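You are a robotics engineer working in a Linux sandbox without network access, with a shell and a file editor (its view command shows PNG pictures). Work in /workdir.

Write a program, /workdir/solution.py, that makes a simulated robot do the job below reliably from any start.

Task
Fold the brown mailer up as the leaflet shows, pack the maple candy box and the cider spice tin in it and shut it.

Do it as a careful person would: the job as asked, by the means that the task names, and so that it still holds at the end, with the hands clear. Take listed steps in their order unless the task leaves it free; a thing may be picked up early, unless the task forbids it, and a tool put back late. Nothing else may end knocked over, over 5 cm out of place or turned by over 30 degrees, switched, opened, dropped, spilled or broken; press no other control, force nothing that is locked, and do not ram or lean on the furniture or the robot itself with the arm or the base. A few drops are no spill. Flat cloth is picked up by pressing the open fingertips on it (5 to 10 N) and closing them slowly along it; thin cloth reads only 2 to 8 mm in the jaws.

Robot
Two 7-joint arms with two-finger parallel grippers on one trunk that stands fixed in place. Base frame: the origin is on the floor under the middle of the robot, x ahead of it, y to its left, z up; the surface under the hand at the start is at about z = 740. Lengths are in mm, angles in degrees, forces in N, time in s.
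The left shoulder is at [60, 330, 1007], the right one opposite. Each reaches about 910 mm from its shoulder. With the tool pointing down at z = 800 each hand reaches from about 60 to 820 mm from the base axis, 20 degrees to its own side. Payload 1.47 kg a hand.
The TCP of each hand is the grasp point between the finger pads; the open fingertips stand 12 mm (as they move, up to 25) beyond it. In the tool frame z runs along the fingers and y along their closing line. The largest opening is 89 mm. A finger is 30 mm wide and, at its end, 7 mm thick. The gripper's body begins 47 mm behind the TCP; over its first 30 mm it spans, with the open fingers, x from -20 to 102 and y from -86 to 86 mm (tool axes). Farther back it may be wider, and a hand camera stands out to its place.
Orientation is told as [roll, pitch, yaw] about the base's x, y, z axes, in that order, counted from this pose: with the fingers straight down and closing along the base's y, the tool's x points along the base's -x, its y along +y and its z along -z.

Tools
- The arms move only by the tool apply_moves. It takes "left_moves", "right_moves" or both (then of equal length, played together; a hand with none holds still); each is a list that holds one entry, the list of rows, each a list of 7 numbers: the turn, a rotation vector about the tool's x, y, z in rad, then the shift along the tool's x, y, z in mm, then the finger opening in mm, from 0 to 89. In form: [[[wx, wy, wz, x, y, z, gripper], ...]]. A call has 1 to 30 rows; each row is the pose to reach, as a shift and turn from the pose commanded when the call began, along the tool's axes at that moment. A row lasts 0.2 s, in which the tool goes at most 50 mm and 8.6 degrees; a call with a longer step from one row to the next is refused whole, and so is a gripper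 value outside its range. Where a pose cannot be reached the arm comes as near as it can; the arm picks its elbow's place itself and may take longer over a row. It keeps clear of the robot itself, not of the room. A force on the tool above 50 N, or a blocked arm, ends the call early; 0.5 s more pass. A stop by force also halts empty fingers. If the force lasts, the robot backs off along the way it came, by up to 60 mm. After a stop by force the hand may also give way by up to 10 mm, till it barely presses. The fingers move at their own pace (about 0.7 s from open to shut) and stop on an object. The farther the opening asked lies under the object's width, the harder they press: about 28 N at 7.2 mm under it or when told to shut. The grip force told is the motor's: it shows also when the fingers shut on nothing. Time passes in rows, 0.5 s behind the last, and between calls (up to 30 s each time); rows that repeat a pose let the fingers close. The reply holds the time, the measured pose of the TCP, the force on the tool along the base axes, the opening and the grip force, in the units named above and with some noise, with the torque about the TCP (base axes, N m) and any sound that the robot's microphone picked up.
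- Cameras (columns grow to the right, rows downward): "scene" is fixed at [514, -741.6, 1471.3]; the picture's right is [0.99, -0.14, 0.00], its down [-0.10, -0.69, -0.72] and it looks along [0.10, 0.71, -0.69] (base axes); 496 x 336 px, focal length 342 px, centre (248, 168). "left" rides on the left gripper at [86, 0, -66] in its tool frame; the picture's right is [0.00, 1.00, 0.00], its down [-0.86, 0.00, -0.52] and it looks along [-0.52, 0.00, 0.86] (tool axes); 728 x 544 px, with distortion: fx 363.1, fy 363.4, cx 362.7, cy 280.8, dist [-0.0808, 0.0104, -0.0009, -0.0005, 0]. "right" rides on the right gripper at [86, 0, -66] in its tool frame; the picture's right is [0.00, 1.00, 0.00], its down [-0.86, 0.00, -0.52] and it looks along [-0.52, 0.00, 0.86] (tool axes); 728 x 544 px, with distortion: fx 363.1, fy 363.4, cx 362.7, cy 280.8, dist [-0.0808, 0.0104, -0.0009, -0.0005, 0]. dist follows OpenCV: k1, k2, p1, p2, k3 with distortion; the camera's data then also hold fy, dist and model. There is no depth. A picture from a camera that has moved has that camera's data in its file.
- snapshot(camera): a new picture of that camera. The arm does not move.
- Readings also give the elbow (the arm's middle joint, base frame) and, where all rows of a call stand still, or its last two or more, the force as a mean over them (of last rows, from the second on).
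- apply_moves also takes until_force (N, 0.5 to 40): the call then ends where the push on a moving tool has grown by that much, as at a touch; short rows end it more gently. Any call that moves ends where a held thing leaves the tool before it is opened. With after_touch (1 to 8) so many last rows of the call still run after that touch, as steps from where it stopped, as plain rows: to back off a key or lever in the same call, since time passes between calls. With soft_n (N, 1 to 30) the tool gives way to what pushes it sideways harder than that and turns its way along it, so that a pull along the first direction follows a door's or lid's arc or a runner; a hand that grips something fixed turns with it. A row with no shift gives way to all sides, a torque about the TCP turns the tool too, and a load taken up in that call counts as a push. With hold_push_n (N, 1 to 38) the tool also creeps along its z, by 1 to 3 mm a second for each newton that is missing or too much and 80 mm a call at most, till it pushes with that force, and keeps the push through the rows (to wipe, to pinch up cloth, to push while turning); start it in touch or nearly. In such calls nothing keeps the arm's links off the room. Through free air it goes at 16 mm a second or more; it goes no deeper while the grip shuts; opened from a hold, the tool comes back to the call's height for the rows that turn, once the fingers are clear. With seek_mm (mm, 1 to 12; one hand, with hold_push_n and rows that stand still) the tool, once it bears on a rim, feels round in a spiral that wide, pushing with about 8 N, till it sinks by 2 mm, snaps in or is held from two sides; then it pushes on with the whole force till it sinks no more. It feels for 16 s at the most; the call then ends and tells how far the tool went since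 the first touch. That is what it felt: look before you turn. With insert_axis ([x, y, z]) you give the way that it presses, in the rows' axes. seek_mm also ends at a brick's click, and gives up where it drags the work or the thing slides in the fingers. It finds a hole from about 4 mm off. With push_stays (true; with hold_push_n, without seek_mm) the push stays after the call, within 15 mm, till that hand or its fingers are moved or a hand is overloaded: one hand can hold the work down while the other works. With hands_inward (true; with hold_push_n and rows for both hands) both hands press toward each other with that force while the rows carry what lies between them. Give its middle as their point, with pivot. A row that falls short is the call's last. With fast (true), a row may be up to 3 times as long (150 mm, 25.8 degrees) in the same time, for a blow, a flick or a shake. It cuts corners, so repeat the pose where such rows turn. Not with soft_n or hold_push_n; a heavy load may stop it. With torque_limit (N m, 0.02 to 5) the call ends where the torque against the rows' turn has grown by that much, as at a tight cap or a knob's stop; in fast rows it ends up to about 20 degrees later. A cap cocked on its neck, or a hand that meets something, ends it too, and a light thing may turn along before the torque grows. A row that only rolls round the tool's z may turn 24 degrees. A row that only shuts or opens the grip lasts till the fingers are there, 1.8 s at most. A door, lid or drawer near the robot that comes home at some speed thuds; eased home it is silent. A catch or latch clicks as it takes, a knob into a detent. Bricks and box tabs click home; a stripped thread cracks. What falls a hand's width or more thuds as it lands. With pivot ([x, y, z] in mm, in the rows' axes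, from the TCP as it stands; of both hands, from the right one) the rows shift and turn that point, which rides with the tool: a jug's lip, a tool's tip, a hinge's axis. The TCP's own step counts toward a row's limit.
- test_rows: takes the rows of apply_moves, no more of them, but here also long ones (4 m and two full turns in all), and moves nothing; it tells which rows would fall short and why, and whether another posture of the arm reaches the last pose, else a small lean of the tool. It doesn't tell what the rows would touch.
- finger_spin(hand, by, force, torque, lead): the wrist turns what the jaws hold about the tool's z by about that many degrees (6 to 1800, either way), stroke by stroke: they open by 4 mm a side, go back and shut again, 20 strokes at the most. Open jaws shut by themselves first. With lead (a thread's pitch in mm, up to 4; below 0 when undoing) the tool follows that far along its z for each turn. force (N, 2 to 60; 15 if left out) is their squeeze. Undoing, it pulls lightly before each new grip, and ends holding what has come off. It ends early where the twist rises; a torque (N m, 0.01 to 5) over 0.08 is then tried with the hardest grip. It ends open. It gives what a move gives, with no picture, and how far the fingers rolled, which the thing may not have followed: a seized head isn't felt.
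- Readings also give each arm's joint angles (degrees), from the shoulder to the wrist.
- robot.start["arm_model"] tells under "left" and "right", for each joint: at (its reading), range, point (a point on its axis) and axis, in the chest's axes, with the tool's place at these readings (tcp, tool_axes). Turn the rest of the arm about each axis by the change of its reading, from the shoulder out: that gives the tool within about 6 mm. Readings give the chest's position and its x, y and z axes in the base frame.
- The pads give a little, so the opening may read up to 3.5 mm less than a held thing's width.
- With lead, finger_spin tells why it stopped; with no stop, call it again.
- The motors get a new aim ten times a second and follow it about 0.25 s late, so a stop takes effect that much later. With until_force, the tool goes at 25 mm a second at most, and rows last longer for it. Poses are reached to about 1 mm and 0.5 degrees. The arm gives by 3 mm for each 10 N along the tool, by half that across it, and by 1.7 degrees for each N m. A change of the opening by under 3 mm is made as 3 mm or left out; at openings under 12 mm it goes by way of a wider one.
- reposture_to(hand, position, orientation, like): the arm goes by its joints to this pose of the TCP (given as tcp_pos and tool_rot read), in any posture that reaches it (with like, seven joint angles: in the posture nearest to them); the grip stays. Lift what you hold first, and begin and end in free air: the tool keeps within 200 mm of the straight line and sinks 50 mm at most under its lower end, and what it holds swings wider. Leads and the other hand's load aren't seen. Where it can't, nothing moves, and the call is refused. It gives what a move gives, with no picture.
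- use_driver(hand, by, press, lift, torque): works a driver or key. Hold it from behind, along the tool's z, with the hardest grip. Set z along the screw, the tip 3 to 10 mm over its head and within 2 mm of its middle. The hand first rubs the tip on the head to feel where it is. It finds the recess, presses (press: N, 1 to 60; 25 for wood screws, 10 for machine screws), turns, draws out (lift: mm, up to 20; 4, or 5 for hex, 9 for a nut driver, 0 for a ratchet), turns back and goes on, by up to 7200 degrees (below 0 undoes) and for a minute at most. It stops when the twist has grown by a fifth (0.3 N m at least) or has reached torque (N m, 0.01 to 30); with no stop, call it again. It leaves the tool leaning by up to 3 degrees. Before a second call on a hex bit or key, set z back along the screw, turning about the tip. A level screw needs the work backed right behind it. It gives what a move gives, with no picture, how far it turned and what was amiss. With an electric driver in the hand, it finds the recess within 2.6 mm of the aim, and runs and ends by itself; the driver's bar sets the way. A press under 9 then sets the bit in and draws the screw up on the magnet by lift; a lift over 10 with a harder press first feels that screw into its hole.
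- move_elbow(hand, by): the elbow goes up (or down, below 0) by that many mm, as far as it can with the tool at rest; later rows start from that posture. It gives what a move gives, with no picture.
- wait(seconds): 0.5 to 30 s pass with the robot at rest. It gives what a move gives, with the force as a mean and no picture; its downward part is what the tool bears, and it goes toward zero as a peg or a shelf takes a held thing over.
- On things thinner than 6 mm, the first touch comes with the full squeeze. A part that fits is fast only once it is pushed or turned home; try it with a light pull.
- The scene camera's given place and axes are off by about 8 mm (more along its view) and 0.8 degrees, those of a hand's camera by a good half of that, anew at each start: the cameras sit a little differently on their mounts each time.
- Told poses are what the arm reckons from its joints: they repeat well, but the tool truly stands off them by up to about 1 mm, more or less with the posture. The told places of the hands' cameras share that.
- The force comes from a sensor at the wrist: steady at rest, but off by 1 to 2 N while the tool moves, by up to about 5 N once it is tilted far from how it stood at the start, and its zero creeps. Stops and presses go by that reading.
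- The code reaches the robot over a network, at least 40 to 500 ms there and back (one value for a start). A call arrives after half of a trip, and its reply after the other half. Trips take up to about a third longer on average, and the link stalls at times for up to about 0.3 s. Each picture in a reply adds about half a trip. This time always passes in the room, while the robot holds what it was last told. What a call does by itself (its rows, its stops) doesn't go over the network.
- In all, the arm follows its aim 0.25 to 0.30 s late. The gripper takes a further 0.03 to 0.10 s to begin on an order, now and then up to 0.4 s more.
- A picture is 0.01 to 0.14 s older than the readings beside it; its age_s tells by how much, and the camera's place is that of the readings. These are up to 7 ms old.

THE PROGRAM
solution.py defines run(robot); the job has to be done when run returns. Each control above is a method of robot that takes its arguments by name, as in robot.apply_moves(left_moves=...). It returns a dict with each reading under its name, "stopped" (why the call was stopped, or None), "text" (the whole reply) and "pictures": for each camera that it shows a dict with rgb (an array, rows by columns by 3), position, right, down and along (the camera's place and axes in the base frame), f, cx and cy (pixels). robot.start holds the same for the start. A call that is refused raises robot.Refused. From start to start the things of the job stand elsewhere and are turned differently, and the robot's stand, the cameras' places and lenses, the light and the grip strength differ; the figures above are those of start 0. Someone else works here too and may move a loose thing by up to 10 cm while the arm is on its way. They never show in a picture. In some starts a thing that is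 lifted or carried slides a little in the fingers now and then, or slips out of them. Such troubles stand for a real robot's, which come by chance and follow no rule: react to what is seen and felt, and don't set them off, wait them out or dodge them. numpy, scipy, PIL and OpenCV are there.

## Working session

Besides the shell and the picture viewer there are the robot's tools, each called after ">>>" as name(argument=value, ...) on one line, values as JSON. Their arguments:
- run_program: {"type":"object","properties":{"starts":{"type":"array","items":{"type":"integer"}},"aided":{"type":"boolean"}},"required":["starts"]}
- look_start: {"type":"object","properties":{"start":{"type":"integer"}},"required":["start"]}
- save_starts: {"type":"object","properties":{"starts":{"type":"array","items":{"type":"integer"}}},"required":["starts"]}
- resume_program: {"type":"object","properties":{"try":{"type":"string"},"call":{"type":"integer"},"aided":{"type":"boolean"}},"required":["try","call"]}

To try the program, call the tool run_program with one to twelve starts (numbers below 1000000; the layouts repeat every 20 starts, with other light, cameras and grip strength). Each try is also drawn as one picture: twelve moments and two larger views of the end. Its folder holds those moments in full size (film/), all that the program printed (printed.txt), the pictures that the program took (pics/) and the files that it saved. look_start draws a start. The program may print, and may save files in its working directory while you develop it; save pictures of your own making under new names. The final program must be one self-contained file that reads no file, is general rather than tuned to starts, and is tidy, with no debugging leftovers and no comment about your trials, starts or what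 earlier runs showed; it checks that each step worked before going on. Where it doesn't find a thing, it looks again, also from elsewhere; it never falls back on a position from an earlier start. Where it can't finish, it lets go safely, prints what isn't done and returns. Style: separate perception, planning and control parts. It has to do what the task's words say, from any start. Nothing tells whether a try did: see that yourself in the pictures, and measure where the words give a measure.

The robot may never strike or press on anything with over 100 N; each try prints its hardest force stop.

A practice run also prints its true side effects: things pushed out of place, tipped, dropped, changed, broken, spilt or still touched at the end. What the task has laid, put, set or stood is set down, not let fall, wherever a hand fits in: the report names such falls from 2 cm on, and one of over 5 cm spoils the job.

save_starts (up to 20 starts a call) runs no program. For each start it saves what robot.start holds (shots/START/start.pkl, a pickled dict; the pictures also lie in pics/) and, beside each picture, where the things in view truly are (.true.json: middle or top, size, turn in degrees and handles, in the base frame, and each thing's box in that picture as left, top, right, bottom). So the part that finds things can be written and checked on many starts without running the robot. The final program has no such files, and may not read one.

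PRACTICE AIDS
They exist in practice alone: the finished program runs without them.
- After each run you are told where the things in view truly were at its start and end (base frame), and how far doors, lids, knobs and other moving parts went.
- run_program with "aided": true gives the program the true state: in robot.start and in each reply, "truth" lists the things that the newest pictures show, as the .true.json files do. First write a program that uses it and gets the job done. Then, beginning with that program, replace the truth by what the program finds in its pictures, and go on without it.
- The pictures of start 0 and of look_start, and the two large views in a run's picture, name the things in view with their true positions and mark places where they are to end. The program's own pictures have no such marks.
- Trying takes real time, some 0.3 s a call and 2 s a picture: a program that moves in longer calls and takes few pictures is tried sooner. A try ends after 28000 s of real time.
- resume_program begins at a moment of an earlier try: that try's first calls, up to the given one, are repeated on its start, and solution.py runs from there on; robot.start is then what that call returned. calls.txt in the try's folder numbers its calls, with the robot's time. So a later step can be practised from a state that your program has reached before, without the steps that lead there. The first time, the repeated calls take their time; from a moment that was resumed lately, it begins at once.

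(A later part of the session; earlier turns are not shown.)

View /workdir/pics/a.png

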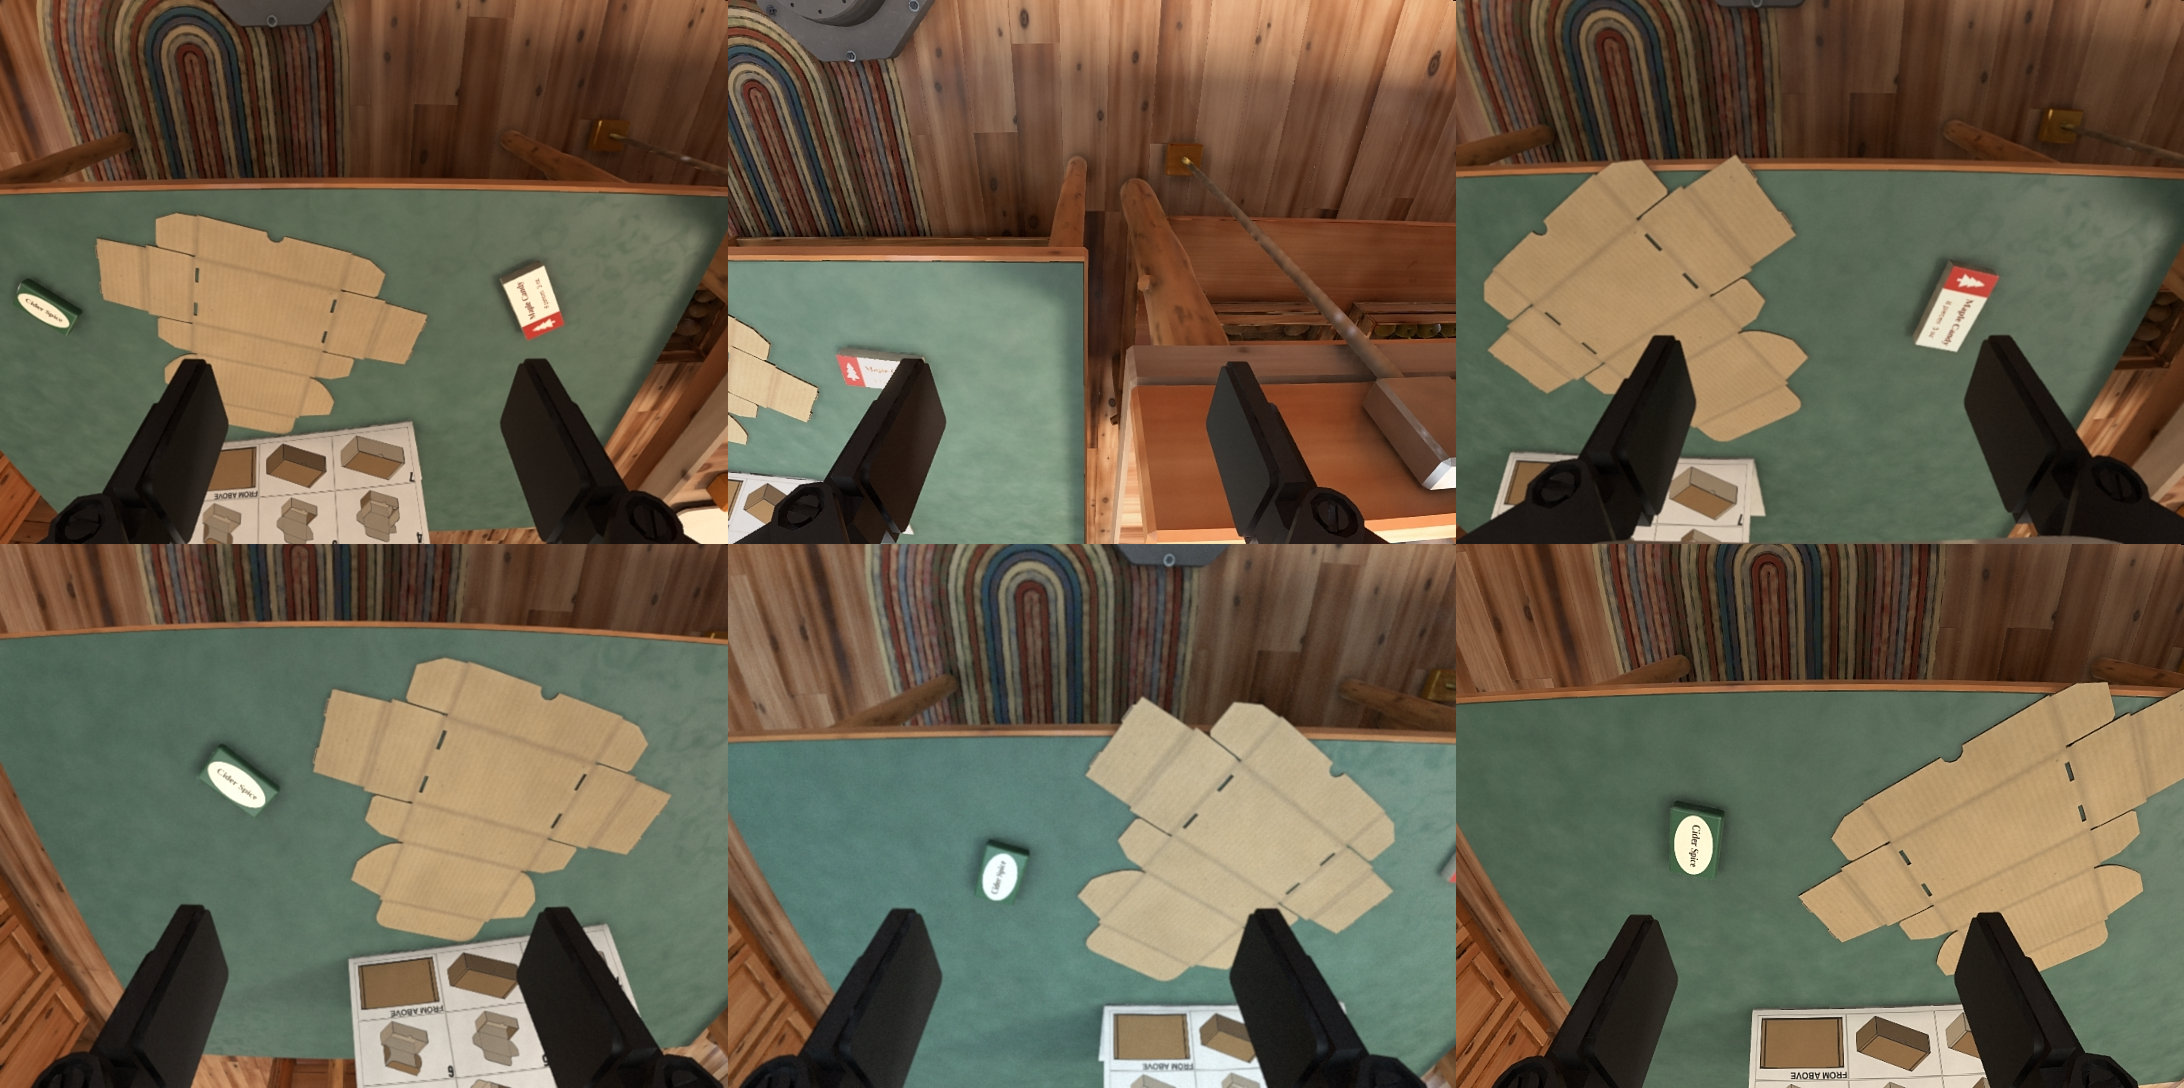

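```bash
mkdir -p /workdir/dev; cd /workdir; cat > dev/lib.py <<'EOF'
import numpy as np, math, json, pickle, time
from scipy.spatial.transform import Rotation as Rot, Slerp
R0=np.diag([-1.,1.,-1.])
def rpy(r=0,p=0,y=0): return Rot.from_euler('xyz',[r,p,y],degrees=True).as_matrix()@R0
def to_rpy(R): return Rot.from_matrix(R@R0.T).as_euler('xyz',degrees=True)
def rot(axis,deg):
    a=np.array(axis,float); return Rot.from_rotvec(a/np.linalg.norm(a)*math.radians(deg)).as_matrix()
def V(*a): return np.array(a,float)
class Bot:
    def __init__(s,robot):
        s.r=robot; s.last=robot.start; s.cmd={}; s.grip={}; s.truth={}; s.n=0
        s.take(robot.start)
        for h in ('left','right'):
            s.cmd[h]=s.meas(h); s.grip[h]=min(89,max(0,s.last[h+'_gripper_width']))
    def take(s,rep):
        s.last=rep
        tr=rep.get('truth')
        if tr:
            if isinstance(tr,dict): tr=tr.get('things',[])
            for t in tr: s.truth[t['name']]=t
        return rep
    def meas(s,h): return V(*s.last[h+'_tcp_pos']), rpy(*s.last[h+'_tool_rot'])
    def force(s,h): return V(*s.last[h+'_force'])
    def snap(s,c): return s.take(s.r.snapshot(camera=c))
    def interp(s,h,wps,v=40,w=7.5):
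        """wps: list of (p,R,g[,v]); returns list of (p,R,g)"""
        p,R=s.cmd[h]; g=s.grip[h]; out=[]
        for wp in wps:
            p1=p if wp[0] is None else V(*wp[0]); R1=R if wp[1] is None else wp[1]; g1=g if wp[2] is None else wp[2]
            vv=wp[3] if len(wp)>3 else v
            rv=Rot.from_matrix(R.T@R1).as_rotvec()
            n=max(1,math.ceil(np.linalg.norm(p1-p)/vv-1e-6),math.ceil(math.degrees(np.linalg.norm(rv))/w-1e-6))
            for i in range(1,n+1):
                out.append((p+(p1-p)*i/n,R@Rot.from_rotvec(rv*i/n).as_matrix(),g+(g1-g)*i/n))
            p,R,g=p1,R1,g1
        return out
    def rows(s,h,path):
        p0,R0_=s.cmd[h]
        return [[*map(float,Rot.from_matrix(R0_.T@R).as_rotvec()),*map(float,R0_.T@(p-p0)),float(g)] for p,R,g in path]
    def play(s,paths,**kw):
        n=max(len(p) for p in paths.values())
        paths={h:p+[p[-1]]*(n-len(p)) for h,p in paths.items()}
        for i in range(0,n,30):
            a={h+'_moves':[s.rows(h,p[i:i+30])] for h,p in paths.items()}
            rep=s.take(s.r.apply_moves(**a,**kw))
            for h,p in paths.items():
                e=p[i:i+30][-1]; s.cmd[h]=(e[0],e[1]); s.grip[h]=e[2]
            if rep['stopped']:
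                print('STOP',rep['stopped'])
                for h in paths: s.cmd[h]=s.meas(h)
                break
        return rep
    def go(s,h,*wps,v=40,**kw):
        return s.play({h:s.interp(h,wps,v)},**kw)
    def go2(s,l,r,v=40,**kw):
        return s.play({'left':s.interp('left',l,v),'right':s.interp('right',r,v)},**kw)
    def st(s,h,tag=''):
        L=s.last; p,R=s.meas(h)
        print(f"{tag} t={L['t']:.1f} {h} pos",L[h+'_tcp_pos'],'err',np.round(p-s.cmd[h][0],1),'rot',L[h+'_tool_rot'],'F',L[h+'_force'],'w',L[h+'_gripper_width'],L[h+'_grip_force'],'J',L[h+'_joint angles'])
EOF
cat > solution.py <<'EOF'
import sys,os
print(os.getcwd(), os.listdir('.'))
try: print(os.listdir('/workdir'))
except Exception as e: print(e)
EOF
cat dev/lib.py >> solution.py
cat >> solution.py <<'EOF'
def run(robot):
    b=Bot(robot)
    print(robot.start.keys()); print([a for a in dir(robot) if not a.startswith('_')])
    print(robot.start.get('truth'))
    r=b.go2([([400,250,1050],rpy(),89)],[([640,-110,1000],rpy(0,-25,0),89)])
    print(r['text']); print(r.keys()); print(r['pictures'].keys())
    b.snap('right')
    b.go('right',([740,-110,1000],rpy(0,-25,0),89))
    b.snap('right')
    b.go('right',([760,-110,920],rpy(0,-25,0),89))
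    b.snap('right')
    b.go('right',([620,-110,950],rpy(0,31,0),89))
    b.snap('right'); b.st('right')
    b.go('right',([560,-110,950],rpy(0,31,0),0),(None,None,0),(None,None,0),(None,None,0))
    r=b.snap('right'); b.st('right')
    print(r['truth'])
EOF
```

```text
(no output)
```

>>> run_program(starts=[0], aided=true)

```text
start 0: the program crashed; ended at 7 s after 8 calls; force stops 0; side effects: none; picture: runs/003_start0/film.png
truly, at the start (base frame, mm): brown mailer middle [600.0, -109.0, 741.0], turned -91.0 degrees; maple candy box middle [568.0, 284.0, 748.0], turned -34.0 degrees; brown mailer inside top [604.0, -109.0, 743.0], turned -91.0 degrees; cider spice tin middle [582.0, -384.0, 748.0], turned -41.0 degrees; brown mailer right front ear middle [516.0, -226.0, 741.0], turned to -0.0 degrees (shut 90.0, open 0.0); brown mailer right inner wall middle [597.0, -302.0, 741.0], turned to 0.0 degrees (shut 90.0, open 0.0); brown mailer right wall top middle [597.0, -270.0, 741.0], turned to 0.0 degrees (shut 90.0, open 0.0); brown mailer right outer wall middle [598.0, -237.0, 741.0], turned to -0.0 degrees (shut 90.0, open 0.0); brown mailer front wall middle [517.0, -108.0, 741.0], turned to 0.0 degrees (shut 90.0, open 0.0); brown mailer right back ear middle [680.0, -229.0, 741.0], turned to 0.0 degrees (shut 90.0, open 0.0); brown mailer back wall middle [684.0, -111.0, 741.0], turned to -0.0 degrees (shut 90.0, open 0.0); brown mailer left front ear middle [520.0, 11.0, 741.0], turned to -0.0 degrees (shut 90.0, open 0.0); brown mailer right lid wing middle [764.0, -221.0, 741.0], turned to 0.0 degrees (shut 90.0, open 0.0); brown mailer left inner wall middle [604.0, 84.0, 741.0], turned to 0.0 degrees (shut 90.0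, open 0.0); brown mailer left wall top middle [603.0, 52.0, 741.0], turned to 0.0 degrees (shut 90.0, open 0.0); brown mailer left outer wall middle [603.0, 19.0, 741.0], turned to -0.0 degrees (shut 90.0, open 0.0)
truly, at the end (base frame, mm): brown mailer middle [600.0, -109.0, 741.0], turned -91.0 degrees; maple candy box middle [568.0, 284.0, 748.0], turned -34.0 degrees; brown mailer inside top [604.0, -109.0, 743.0], turned -91.0 degrees; cider spice tin middle [582.0, -384.0, 748.0], turned -41.0 degrees; brown mailer back wall middle [684.0, -111.0, 741.0], turned to -0.0 degrees (shut 90.0, open 0.0); brown mailer lid middle [766.0, -112.0, 741.0], turned to -0.0 degrees (shut 90.0, open 0.0); brown mailer left back ear middle [685.0, 8.0, 741.0], turned to 0.0 degrees (shut 90.0, open 0.0); brown mailer right back ear middle [680.0, -229.0, 741.0], turned to 0.0 degrees (shut 90.0, open 0.0); brown mailer left lid wing middle [768.0, -4.0, 741.0], turned to 0.0 degrees (shut 90.0, open 0.0); brown mailer right lid wing middle [764.0, -221.0, 741.0], turned to 0.0 degrees (shut 90.0, open 0.0); brown mailer left outer wall middle [603.0, 19.0, 741.0], turned to -0.0 degrees (shut 90.0, open 0.0); brown mailer right outer wall middle [598.0, -237.0, 741.0], turned to -0.0 degrees (shut 90.0, open 0.0); brown mailer front wall middle [517.0, -108.0, 741.0], turned to 0.0 degrees (shut 90.0, open 0.0); brown mailer tuck flap middle [844.0, -114.0, 741.0], turned to -0.0 degrees (shut 90.0, open 0.0); brown mailer left wall top middle [603.0, 52.0, 741.0], turned to 0.0 degrees (shut 90.0, open 0.0); brown mailer right wall top middle [597.0, -270.0, 741.0], turned to 0.0 degrees (shut 90.0, open 0.0)
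truly, parts that move: brown mailer right front ear turns from 90 (shut) to 0 (open) degrees: -0 at the start, -0 to -0 on the way, -0 at the end; brown mailer right inner wall turns from 90 (shut) to 0 (open) degrees: 0 at the start, 0 to 0 on the way, 0 at the end; brown mailer right wall top turns from 90 (shut) to 0 (open) degrees: 0 at the start, 0 to 0 on the way, 0 at the end; brown mailer right outer wall turns from 90 (shut) to 0 (open) degrees: -0 at the start, -0 to -0 on the way, -0 at the end; brown mailer front wall turns from 90 (shut) to 0 (open) degrees: 0 at the start, 0 to 0 on the way, 0 at the end; brown mailer right back ear turns from 90 (shut) to 0 (open) degrees: 0 at the start, 0 to 0 on the way, 0 at the end; brown mailer back wall turns from 90 (shut) to 0 (open) degrees: -0 at the start, -0 to -0 on the way, -0 at the end; brown mailer left front ear turns from 90 (shut) to 0 (open) degrees: -0 at the start, -0 to -0 on the way, -0 at the end
84.0, 741.0], 'handles': [[604.0, 105.0, 741.0]], 'moves': 'turns', 'axis': [1.0, -0.02, 0.0], 'pivot': [603.0, 55.0, 741.0], 'now': 0.0, 'shut_open': [90.0, 0.0]}, {'name': 'brown mailer left wall top', 'centre': [603.0, 52.0, 741.0], 'moves': 'turns', 'axis': [1.0, -0.02, 0.0], 'pivot': [603.0, 48.0, 741.0], 'now': 0.0, 'shut_open': [90.0, 0.0]}, {'name': 'brown mailer left outer wall', 'centre': [603.0, 19.0, 741.0], 'moves': 'turns', 'axis': [1.0, -0.02, 0.0], 'pivot': [602.0, -11.0, 741.0], 'now': -0.0, 'shut_open': [90.0, 0.0]}]
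t: 2.0
left_tcp_pos: [399.4, 250.4, 1050.1]
left_tool_rot: [-0.1, -0.1, 0.0]
left_force: [0.1, -0.6, 0.0]
left_ft_torque: [0.09, 0.01, 0.0]
left_gripper_width: 88.8
left_grip_force: 0.0
left_joint angles: [37.7, -27.4, -19.5, 127.6, -9.0, 78.4, -158.0]
left_elbow: [-0.9, 398.9, 1290.1]
right_tcp_pos: [639.6, -109.7, 1000.5]
right_tool_rot: [-0.2, -24.6, -0.1]
right_force: [0.2, -0.2, 0.0]
right_ft_torque: [-0.01, 0.0, 0.02]
right_gripper_width: 88.8
right_grip_force: 0.1
right_joint angles: [150.1, -23.8, -117.8, 101.8, -42.6, 50.5, -130.5]
right_elbow: [205.2, -359.9, 1265.0]
left joints allow a turn about the tool's z of: [80.0, -360.0]
right joints allow a turn about the tool's z of: [310.0, -50.0]
chest position: [0.0, 0.1, 1007.1]
chest axes: [[1.0, 0.0001, 0.0], [-0.0001, 1.0, 0.0], [0.0, 0.0, 1.0]]
dict_keys(['stopped', 'text', 't', 'left_tcp_pos', 'left_tool_rot', 'left_force', 'left_ft_torque', 'left_gripper_width', 'left_grip_force', 'left_joint angles', 'left_elbow', 'right_tcp_pos', 'right_tool_rot', 'right_force', 'right_ft_torque', 'right_gripper_width', 'right_grip_force', 'right_joint angles', 'right_elbow', "left joints allow a turn about the tool's z of", "right joints allow a turn about the tool's z of", 'chest position', 'chest axes', 'truth', 'pictures'])
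dict_keys([])
Traceback (most recent call last):
  File "solution.py", line 76, in run
    b.snap('right'); b.st('right')
                     ~~~~^^^^^^^^^
  File "solution.py", line 62, in st
    L=s.last; p,R=s.meas(h)
                  ~~~~~~^^^
  File "solution.py", line 26, in meas
    def meas(s,h): return V(*s.last[h+'_tcp_pos']), rpy(*s.last[h+'_tool_rot'])
                             ~~~~~~^^^^^^^^^^^^^^
KeyError: 'right_tcp_pos'
```

```bash
cd /workdir; ls -R runs/003_start0; head -c 1500 runs/003_start0/printed.txt; cat runs/003_start0/calls.txt
```

```text
runs/003_start0:
calls.txt
film
film.png
pics
printed.txt
solution.py

runs/003_start0/film:
00_0s.png
01_0s.png
02_0s.png
03_5s.png
04_5s.png
05_5s.png
06_5s.png
07_5s.png
08_5s.png
09_7s.png
10_7s.png
11_7s.png

runs/003_start0/pics:
000_left.json
000_left.png
000_right.json
000_right.png
000_scene.json
000_scene.png
002_right.json
002_right.png
004_right.json
004_right.png
006_right.json
006_right.png
009_right.json
009_right.png
/workdir/runs/003_start0 ['.link', 'solution.py', 'printed.txt', 'pics']
['shots', 'solution.py', 'dev', 'pics', 'start0', 'runs']
dict_keys(['stopped', 'text', 't', 'left_tcp_pos', 'left_tool_rot', 'left_force', 'left_ft_torque', 'left_gripper_width', 'left_grip_force', 'left_joint angles', 'left_elbow', 'right_tcp_pos', 'right_tool_rot', 'right_force', 'right_ft_torque', 'right_gripper_width', 'right_grip_force', 'right_joint angles', 'right_elbow', 'chest position', 'chest axes', 'truth', 'pictures', 'arm_model'])
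['Refused', 'start']
[{'name': 'brown mailer', 'centre': [600.0, -109.0, 741.0], 'size': [196.0, 108.0, 3.0], 'yaw': -91.0, 'tilt': 0, 'foot_top_z': [740.0, 743.0]}, {'name': 'maple candy box', 'centre': [568.0, 284.0, 748.0], 'size': [110.0, 55.0, 16.0], 'yaw': -34.0, 'tilt': 0, 'foot_top_z': [740.0, 756.0]}, {'name': 'brown mailer inside', 'top': [604.0, -109.0, 743.0], 'size': [152.0, 81.0], 'yaw': -91.0}, {'name': 'cider spice tin', 'centre': [582.0, -384.0, 748.0], 'size': [85.0, 52.0, 16.0], 'yaw': -41.0, 'tilt': 0, 'foot_top_z': [740.0, 756.0]}, {'name': 'brown mailer right front ear', 'centre': [516.0, -226.0, 741.0], 'handles': [[520.0, -245.0, 741.0]], 'moves': 'turns', 'axis': [-1.0, 0.02, 0.0], 'pivot': [514.0, -203.0, 741.0], 'now': -0.0, 'shut_open': [90.0, 0.0]}, {'name': 'brown mailer right inner wall', 'centre': [597.0, -302.0, 741.0], 'handles': [[596.0, -324.0, 741.0]], 'moves': 'turns', 'axis': [-1.0, 0.02, 0.0], 'pivot': [597.0, -273.0, 741.01 2.0 s apply_moves
2 2.1 s snapshot
3 3.4 s apply_moves
4 3.5 s snapshot
5 4.9 s apply_moves
6 5.0 s snapshot
7 7.1 s apply_moves
8 7.2 s snapshot
```

View /workdir/runs/003_start0/pics/004_right.png

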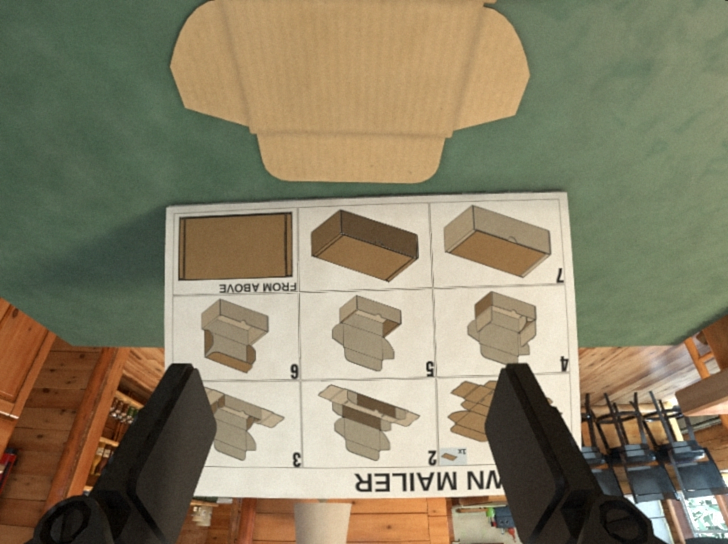

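View /workdir/runs/003_start0/pics/006_right.png

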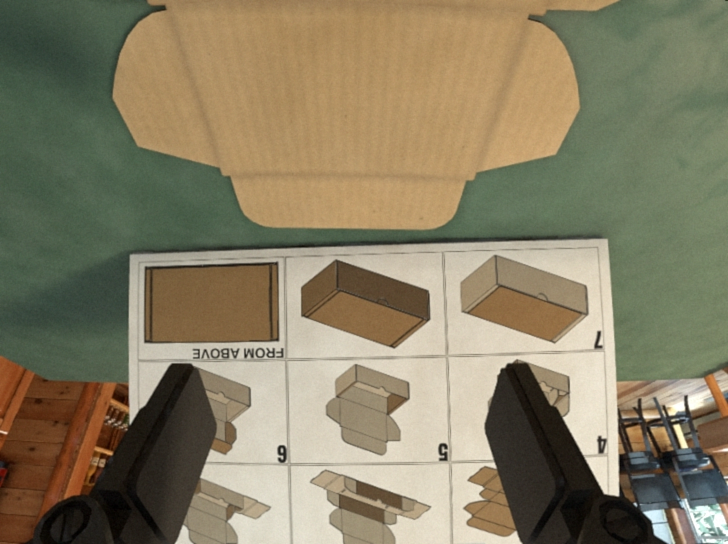

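View /workdir/runs/003_start0/pics/009_right.png

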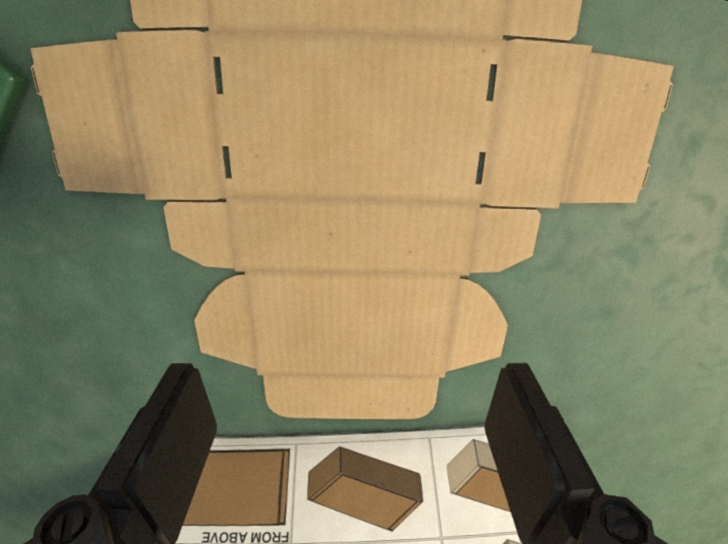

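View /workdir/runs/003_start0/film.png

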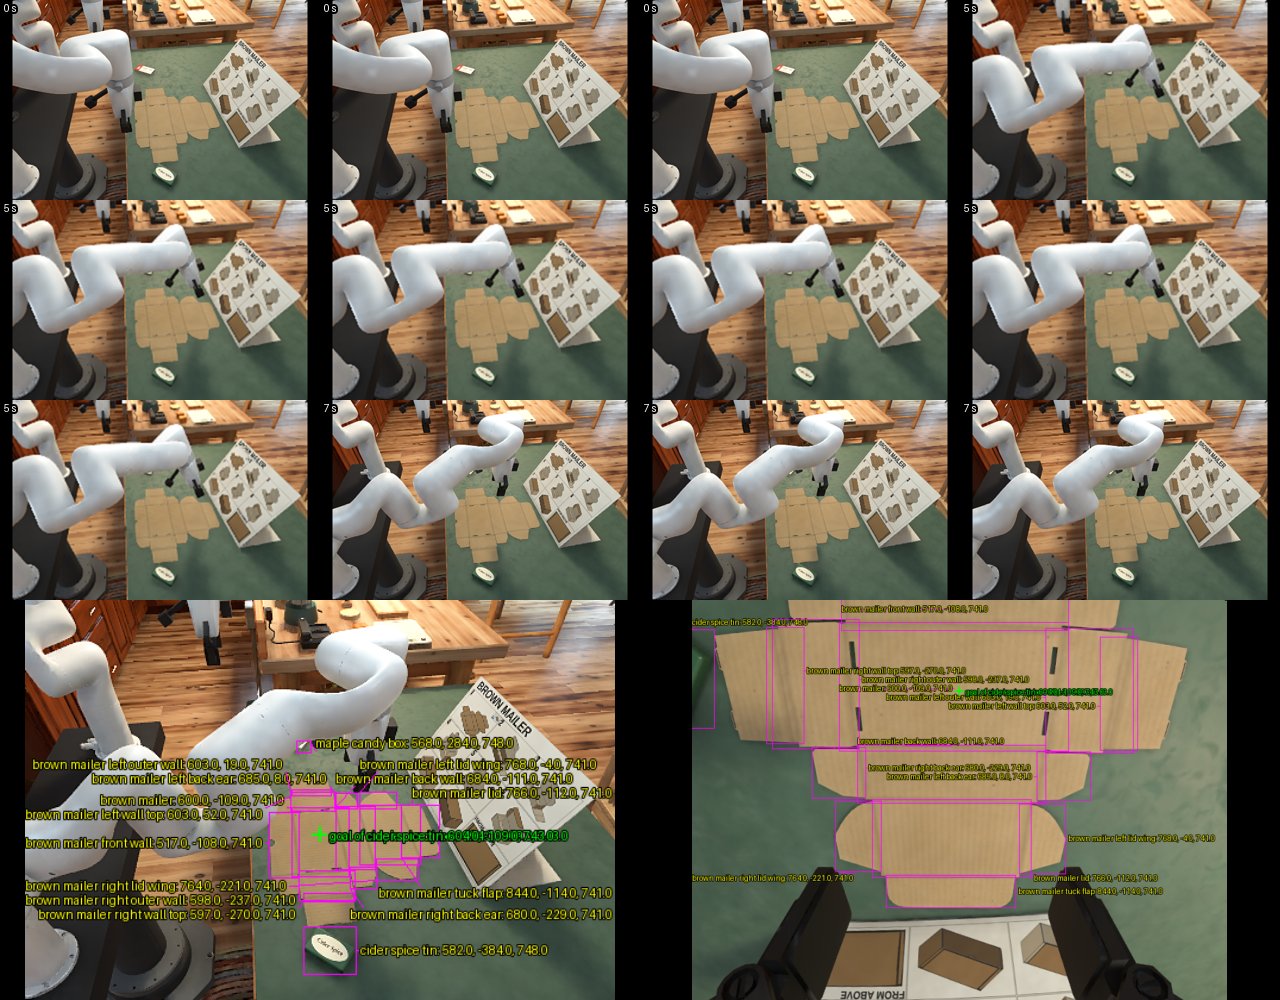

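```bash
cd /workdir; cat runs/003_start0/pics/009_right.json; echo; cat runs/003_start0/pics/006_right.json; echo
sed -i 's/        s.last=rep$/        if "t" in rep and "left_tcp_pos" in rep: s.last=rep/' dev/lib.py
cat > solution.py <<'EOF'
import sys
sys.path.insert(0,'/workdir/dev')
from lib import *
def run(robot):
    b=Bot(robot)
    r=b.go2([([400,300,1050],rpy(),89)],[([640,-110,1000],rpy(0,-25,0),89)])
    b.go('right',([830,-110,960],rpy(0,-35,0),89))
    b.snap('right'); b.st('right')
    b.go('right',([880,-110,960],rpy(0,-45,0),89))
    b.snap('right'); b.st('right')
    b.go('right',([850,-110,880],rpy(0,-45,0),89))
    b.snap('right'); b.st('right')
    b.go('right',([700,-110,950],rpy(0,0,0),89))
    b.go('right',([620,-110,950],rpy(0,31,0),89))
    b.snap('right'); b.st('right')
    b.go('right',([540,-110,950],rpy(0,31,0),89))
    r=b.snap('right'); b.st('right')
    print(r['text'])
    b.go('right',([520,-250,850],rpy(0,31,0),89))
    r=b.snap('right'); b.st('right')
    b.go('right',([680,-200,850],rpy(0,31,0),89))
    r=b.snap('right'); b.st('right')
    b.go('right',([480,-200,850],rpy(0,31,0),89))
    r=b.snap('right'); b.st('right')
    b.go('right',([560,-110,950],rpy(0,31,0),0),(None,None,0),(None,None,0),(None,None,0))
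    r=b.snap('right'); b.st('right')
    b.go2([([500,120,850],rpy(0,-31,0),89)],[([500,-80,850],rpy(0,0,0),0)])
    b.go('left',([500,60,830],rpy(-60,0,0)@rot([0,0,1],90),89))
    b.snap('left'); b.st('left')
EOF
```

```text
{"position": [600.2, -110.0, 1012.6], "right": [0.0022, 1.0, -0.0005], "down": [0.9115, -0.0018, 0.4112], "along": [0.4112, -0.0014, -0.9115], "f": 363.1, "cx": 362.7, "cy": 280.8, "fy": 363.4, "dist": [-0.0808, 0.0104, -0.0009, -0.0005, 0], "model": "radial", "age_s": 0.025}
{"position": [652.8, -109.2, 943.3], "right": [0.0027, 1.0, -0.0034], "down": [0.5591, 0.0012, 0.8292], "along": [0.8292, -0.0041, -0.5591], "f": 363.1, "cx": 362.7, "cy": 280.8, "fy": 363.4, "dist": [-0.0808, 0.0104, -0.0009, -0.0005, 0], "model": "radial", "age_s": 0.015}
```

>>> run_program(starts=[0], aided=true)

```text
start 0: the program ran to its end; ended at 27 s after 23 calls; force stops 0; side effects: none; picture: runs/004_start0/film.png
truly, at the start (base frame, mm): brown mailer middle [600.0, -109.0, 741.0], turned -91.0 degrees; maple candy box middle [568.0, 284.0, 748.0], turned -34.0 degrees; brown mailer inside top [604.0, -109.0, 743.0], turned -91.0 degrees; cider spice tin middle [582.0, -384.0, 748.0], turned -41.0 degrees; brown mailer right front ear middle [516.0, -226.0, 741.0], turned to -0.0 degrees (shut 90.0, open 0.0); brown mailer right inner wall middle [597.0, -302.0, 741.0], turned to 0.0 degrees (shut 90.0, open 0.0); brown mailer right wall top middle [597.0, -270.0, 741.0], turned to 0.0 degrees (shut 90.0, open 0.0); brown mailer right outer wall middle [598.0, -237.0, 741.0], turned to -0.0 degrees (shut 90.0, open 0.0); brown mailer front wall middle [517.0, -108.0, 741.0], turned to 0.0 degrees (shut 90.0, open 0.0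); brown mailer right back ear middle [680.0, -229.0, 741.0], turned to 0.0 degrees (shut 90.0, open 0.0); brown mailer back wall middle [684.0, -111.0, 741.0], turned to -0.0 degrees (shut 90.0, open 0.0); brown mailer left front ear middle [520.0, 11.0, 741.0], turned to -0.0 degrees (shut 90.0, open 0.0); brown mailer right lid wing middle [764.0, -221.0, 741.0], turned to 0.0 degrees (shut 90.0, open 0.0); brown mailer left inner wall middle [604.0, 84.0, 741.0], turned to 0.0 degrees (shut 90.0, open 0.0); brown mailer left wall top middle [603.0, 52.0, 741.0], turned to 0.0 degrees (shut 90.0, open 0.0); brown mailer left outer wall middle [603.0, 19.0, 741.0], turned to -0.0 degrees (shut 90.0, open 0.0)
truly, at the end (base frame, mm): brown mailer middle [600.0, -109.0, 741.0], turned -91.0 degrees; maple candy box middle [568.0, 284.0, 748.0], turned -34.0 degrees; brown mailer inside top [604.0, -109.0, 743.0], turned -91.0 degrees; cider spice tin middle [582.0, -384.0, 748.0], turned -41.0 degrees; brown mailer front wall middle [517.0, -108.0, 741.0], turned to 0.0 degrees (shut 90.0, open 0.0); brown mailer left front ear middle [520.0, 11.0, 741.0], turned to -0.0 degrees (shut 90.0, open 0.0); brown mailer back wall middle [684.0, -111.0, 741.0], turned to -0.0 degrees (shut 90.0, open 0.0); brown mailer left outer wall middle [603.0, 19.0, 741.0], turned to -0.0 degrees (shut 90.0, open 0.0); brown mailer left wall top middle [603.0, 52.0, 741.0], turned to 0.0 degrees (shut 90.0, open 0.0); brown mailer left inner wall middle [604.0, 84.0, 741.0], turned to 0.0 degrees (shut 90.0, open 0.0); brown mailer left back ear middle [685.0, 8.0, 741.0], turned to 0.0 degrees (shut 90.0, open 0.0); brown mailer right outer wall middle [598.0, -237.0, 741.0],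 turned to -0.0 degrees (shut 90.0, open 0.0); brown mailer right front ear middle [516.0, -226.0, 741.0], turned to -0.0 degrees (shut 90.0, open 0.0); brown mailer right back ear middle [680.0, -229.0, 741.0], turned to 0.0 degrees (shut 90.0, open 0.0); brown mailer right wall top middle [597.0, -270.0, 741.0], turned to 0.0 degrees (shut 90.0, open 0.0); brown mailer lid middle [766.0, -112.0, 741.0], turned to -0.0 degrees (shut 90.0, open 0.0)
truly, parts that move: brown mailer right front ear turns from 90 (shut) to 0 (open) degrees: -0 at the start, -0 to -0 on the way, -0 at the end; brown mailer right inner wall turns from 90 (shut) to 0 (open) degrees: 0 at the start, 0 to 0 on the way, 0 at the end; brown mailer right wall top turns from 90 (shut) to 0 (open) degrees: 0 at the start, 0 to 0 on the way, 0 at the end; brown mailer right outer wall turns from 90 (shut) to 0 (open) degrees: -0 at the start, -0 to -0 on the way, -0 at the end; brown mailer front wall turns from 90 (shut) to 0 (open) degrees: 0 at the start, 0 to 0 on the way, 0 at the end; brown mailer right back ear turns from 90 (shut) to 0 (open) degrees: 0 at the start, 0 to 0 on the way, 0 at the end; brown mailer back wall turns from 90 (shut) to 0 (open) degrees: -0 at the start, -0 to -0 on the way, -0 at the end; brown mailer left front ear turns from 90 (shut) to 0 (open) degrees: -0 at the start, -0 to -0 on the way, -0 at the end
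 t=4.5 right pos [829.6, -110.4, 960.1] err [-0.4 -0.4  0.1] rot [-0.2, -34.6, 0.2] F [-0.3, -0.2, 0.3] w 88.8 0.1 J [175.2, -56.9, -133.7, 57.1, -61.6, 51.6, -136.6]
 t=6.5 right pos [880.3, -109.2, 959.5] err [ 0.3  0.8 -0.5] rot [-0.2, -44.9, 0.3] F [-0.2, -0.1, -0.1] w 88.8 0.1 J [175.8, -70.8, -117.7, 44.5, -87.9, 50.6, -133.7]
 t=7.9 right pos [849.2, -109.0, 879.8] err [-0.8  1.  -0.2] rot [-0.2, -45.1, 0.3] F [-0.4, 0.1, 0.2] w 88.8 0.0 J [168.1, -69.3, -122.3, 62.9, -96.5, 43.8, -117.7]
 t=10.7 right pos [688.0, -109.2, 950.2] err [68.   0.8  0.2] rot [0.2, 4.0, 0.2] F [-0.2, 0.1, 0.2] w 88.8 0.0 J [175.4, -70.3, -92.6, 41.1, -72.2, 106.1, -141.7]
 t=12.7 right pos [617.0, -109.3, 913.3] err [ 77.    0.7 -36.7] rot [0.0, 4.2, 0.2] F [0.1, 0.3, 0.1] w 88.8 0.1 J [154.6, -71.5, -87.3, 78.1, -69.0, 98.7, -125.7]
taken
 t=14.6 right pos [644.2, -249.5, 814.5] err [124.2   0.5 -35.5] rot [0.1, 4.2, 0.2] F [0.1, 0.1, 0.0] w 88.8 0.1 J [137.6, -79.4, -92.1, 86.7, -76.3, 91.5, -136.2]
 t=16.4 right pos [746.6, -214.7, 867.4] err [ 66.6 -14.7  17.4] rot [0.2, 3.6, 0.1] F [0.1, -0.3, 0.2] w 88.8 0.0 J [173.7, -78.1, -97.1, 29.6, -76.4, 100.1, -156.6]
 t=18.4 right pos [568.7, -212.7, 775.4] err [ 88.7 -12.7 -74.6] rot [0.2, 3.6, 0.0] F [-0.3, 0.1, -0.2] w 88.8 0.1 J [130.2, -81.9, -93.0, 106.5, -80.0, 86.8, -124.0]
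 t=21.4 right pos [594.2, -124.5, 901.7] err [ 34.2 -14.5 -48.3] rot [0.2, 3.7, 0.0] F [-0.1, 0.1, 0.0] w 0.0 22.4 J [147.7, -73.0, -85.2, 88.0, -69.9, 97.0, -122.3]
 t=27.1 left pos [500.0, 61.0, 830.0] err [0. 1. 0.] rot [-0.1, -60.0, -90.0] F [0.1, 0.3, -0.4] w 88.8 0.1 J [-38.1, 71.0, 63.6, 96.0, -176.5, -36.2, -95.5]
```

```bash
cd /workdir; ls runs/004_start0/pics/*.png; python3 -c "
from PIL import Image
W=Image.new('RGB',(728*2,544*2))
for k,i in enumerate(['002','004','006']):
    W.paste(Image.open(f'runs/004_start0/pics/{i}_right.png').rotate(180),(728*(k%2),544*(k//2)))
W.save('pics/a.png')
" 2>&1 | tail -1
```

```text
runs/004_start0/pics/000_left.png
runs/004_start0/pics/000_right.png
runs/004_start0/pics/000_scene.png
runs/004_start0/pics/003_right.png
runs/004_start0/pics/006_right.png
runs/004_start0/pics/008_right.png
runs/004_start0/pics/011_right.png
runs/004_start0/pics/014_right.png
runs/004_start0/pics/016_right.png
runs/004_start0/pics/018_right.png
runs/004_start0/pics/021_right.png
runs/004_start0/pics/023_right.png
runs/004_start0/pics/027_left.png
FileNotFoundError: [Errno 2] No such file or directory: 'runs/004_start0/pics/002_right.png'
```

```bash
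cd /workdir; python3 -c "
from PIL import Image
W=Image.new('RGB',(728*2,544*2))
for k,i in enumerate(['003','006','008']):
    W.paste(Image.open(f'runs/004_start0/pics/{i}_right.png').rotate(180),(728*(k%2),544*(k//2)))
W.paste(Image.open(f'runs/004_start0/pics/027_left.png'),(728,544))
W.save('pics/a.png')
W=Image.new('RGB',(728*3,544*2))
for k,i in enumerate(['011','014','016','018','021','023']):
    W.paste(Image.open(f'runs/004_start0/pics/{i}_right.png'),(728*(k%3),544*(k//3)))
W.save('pics/b.png')
" 2>&1 | tail -1
```

```text
(no output)
```

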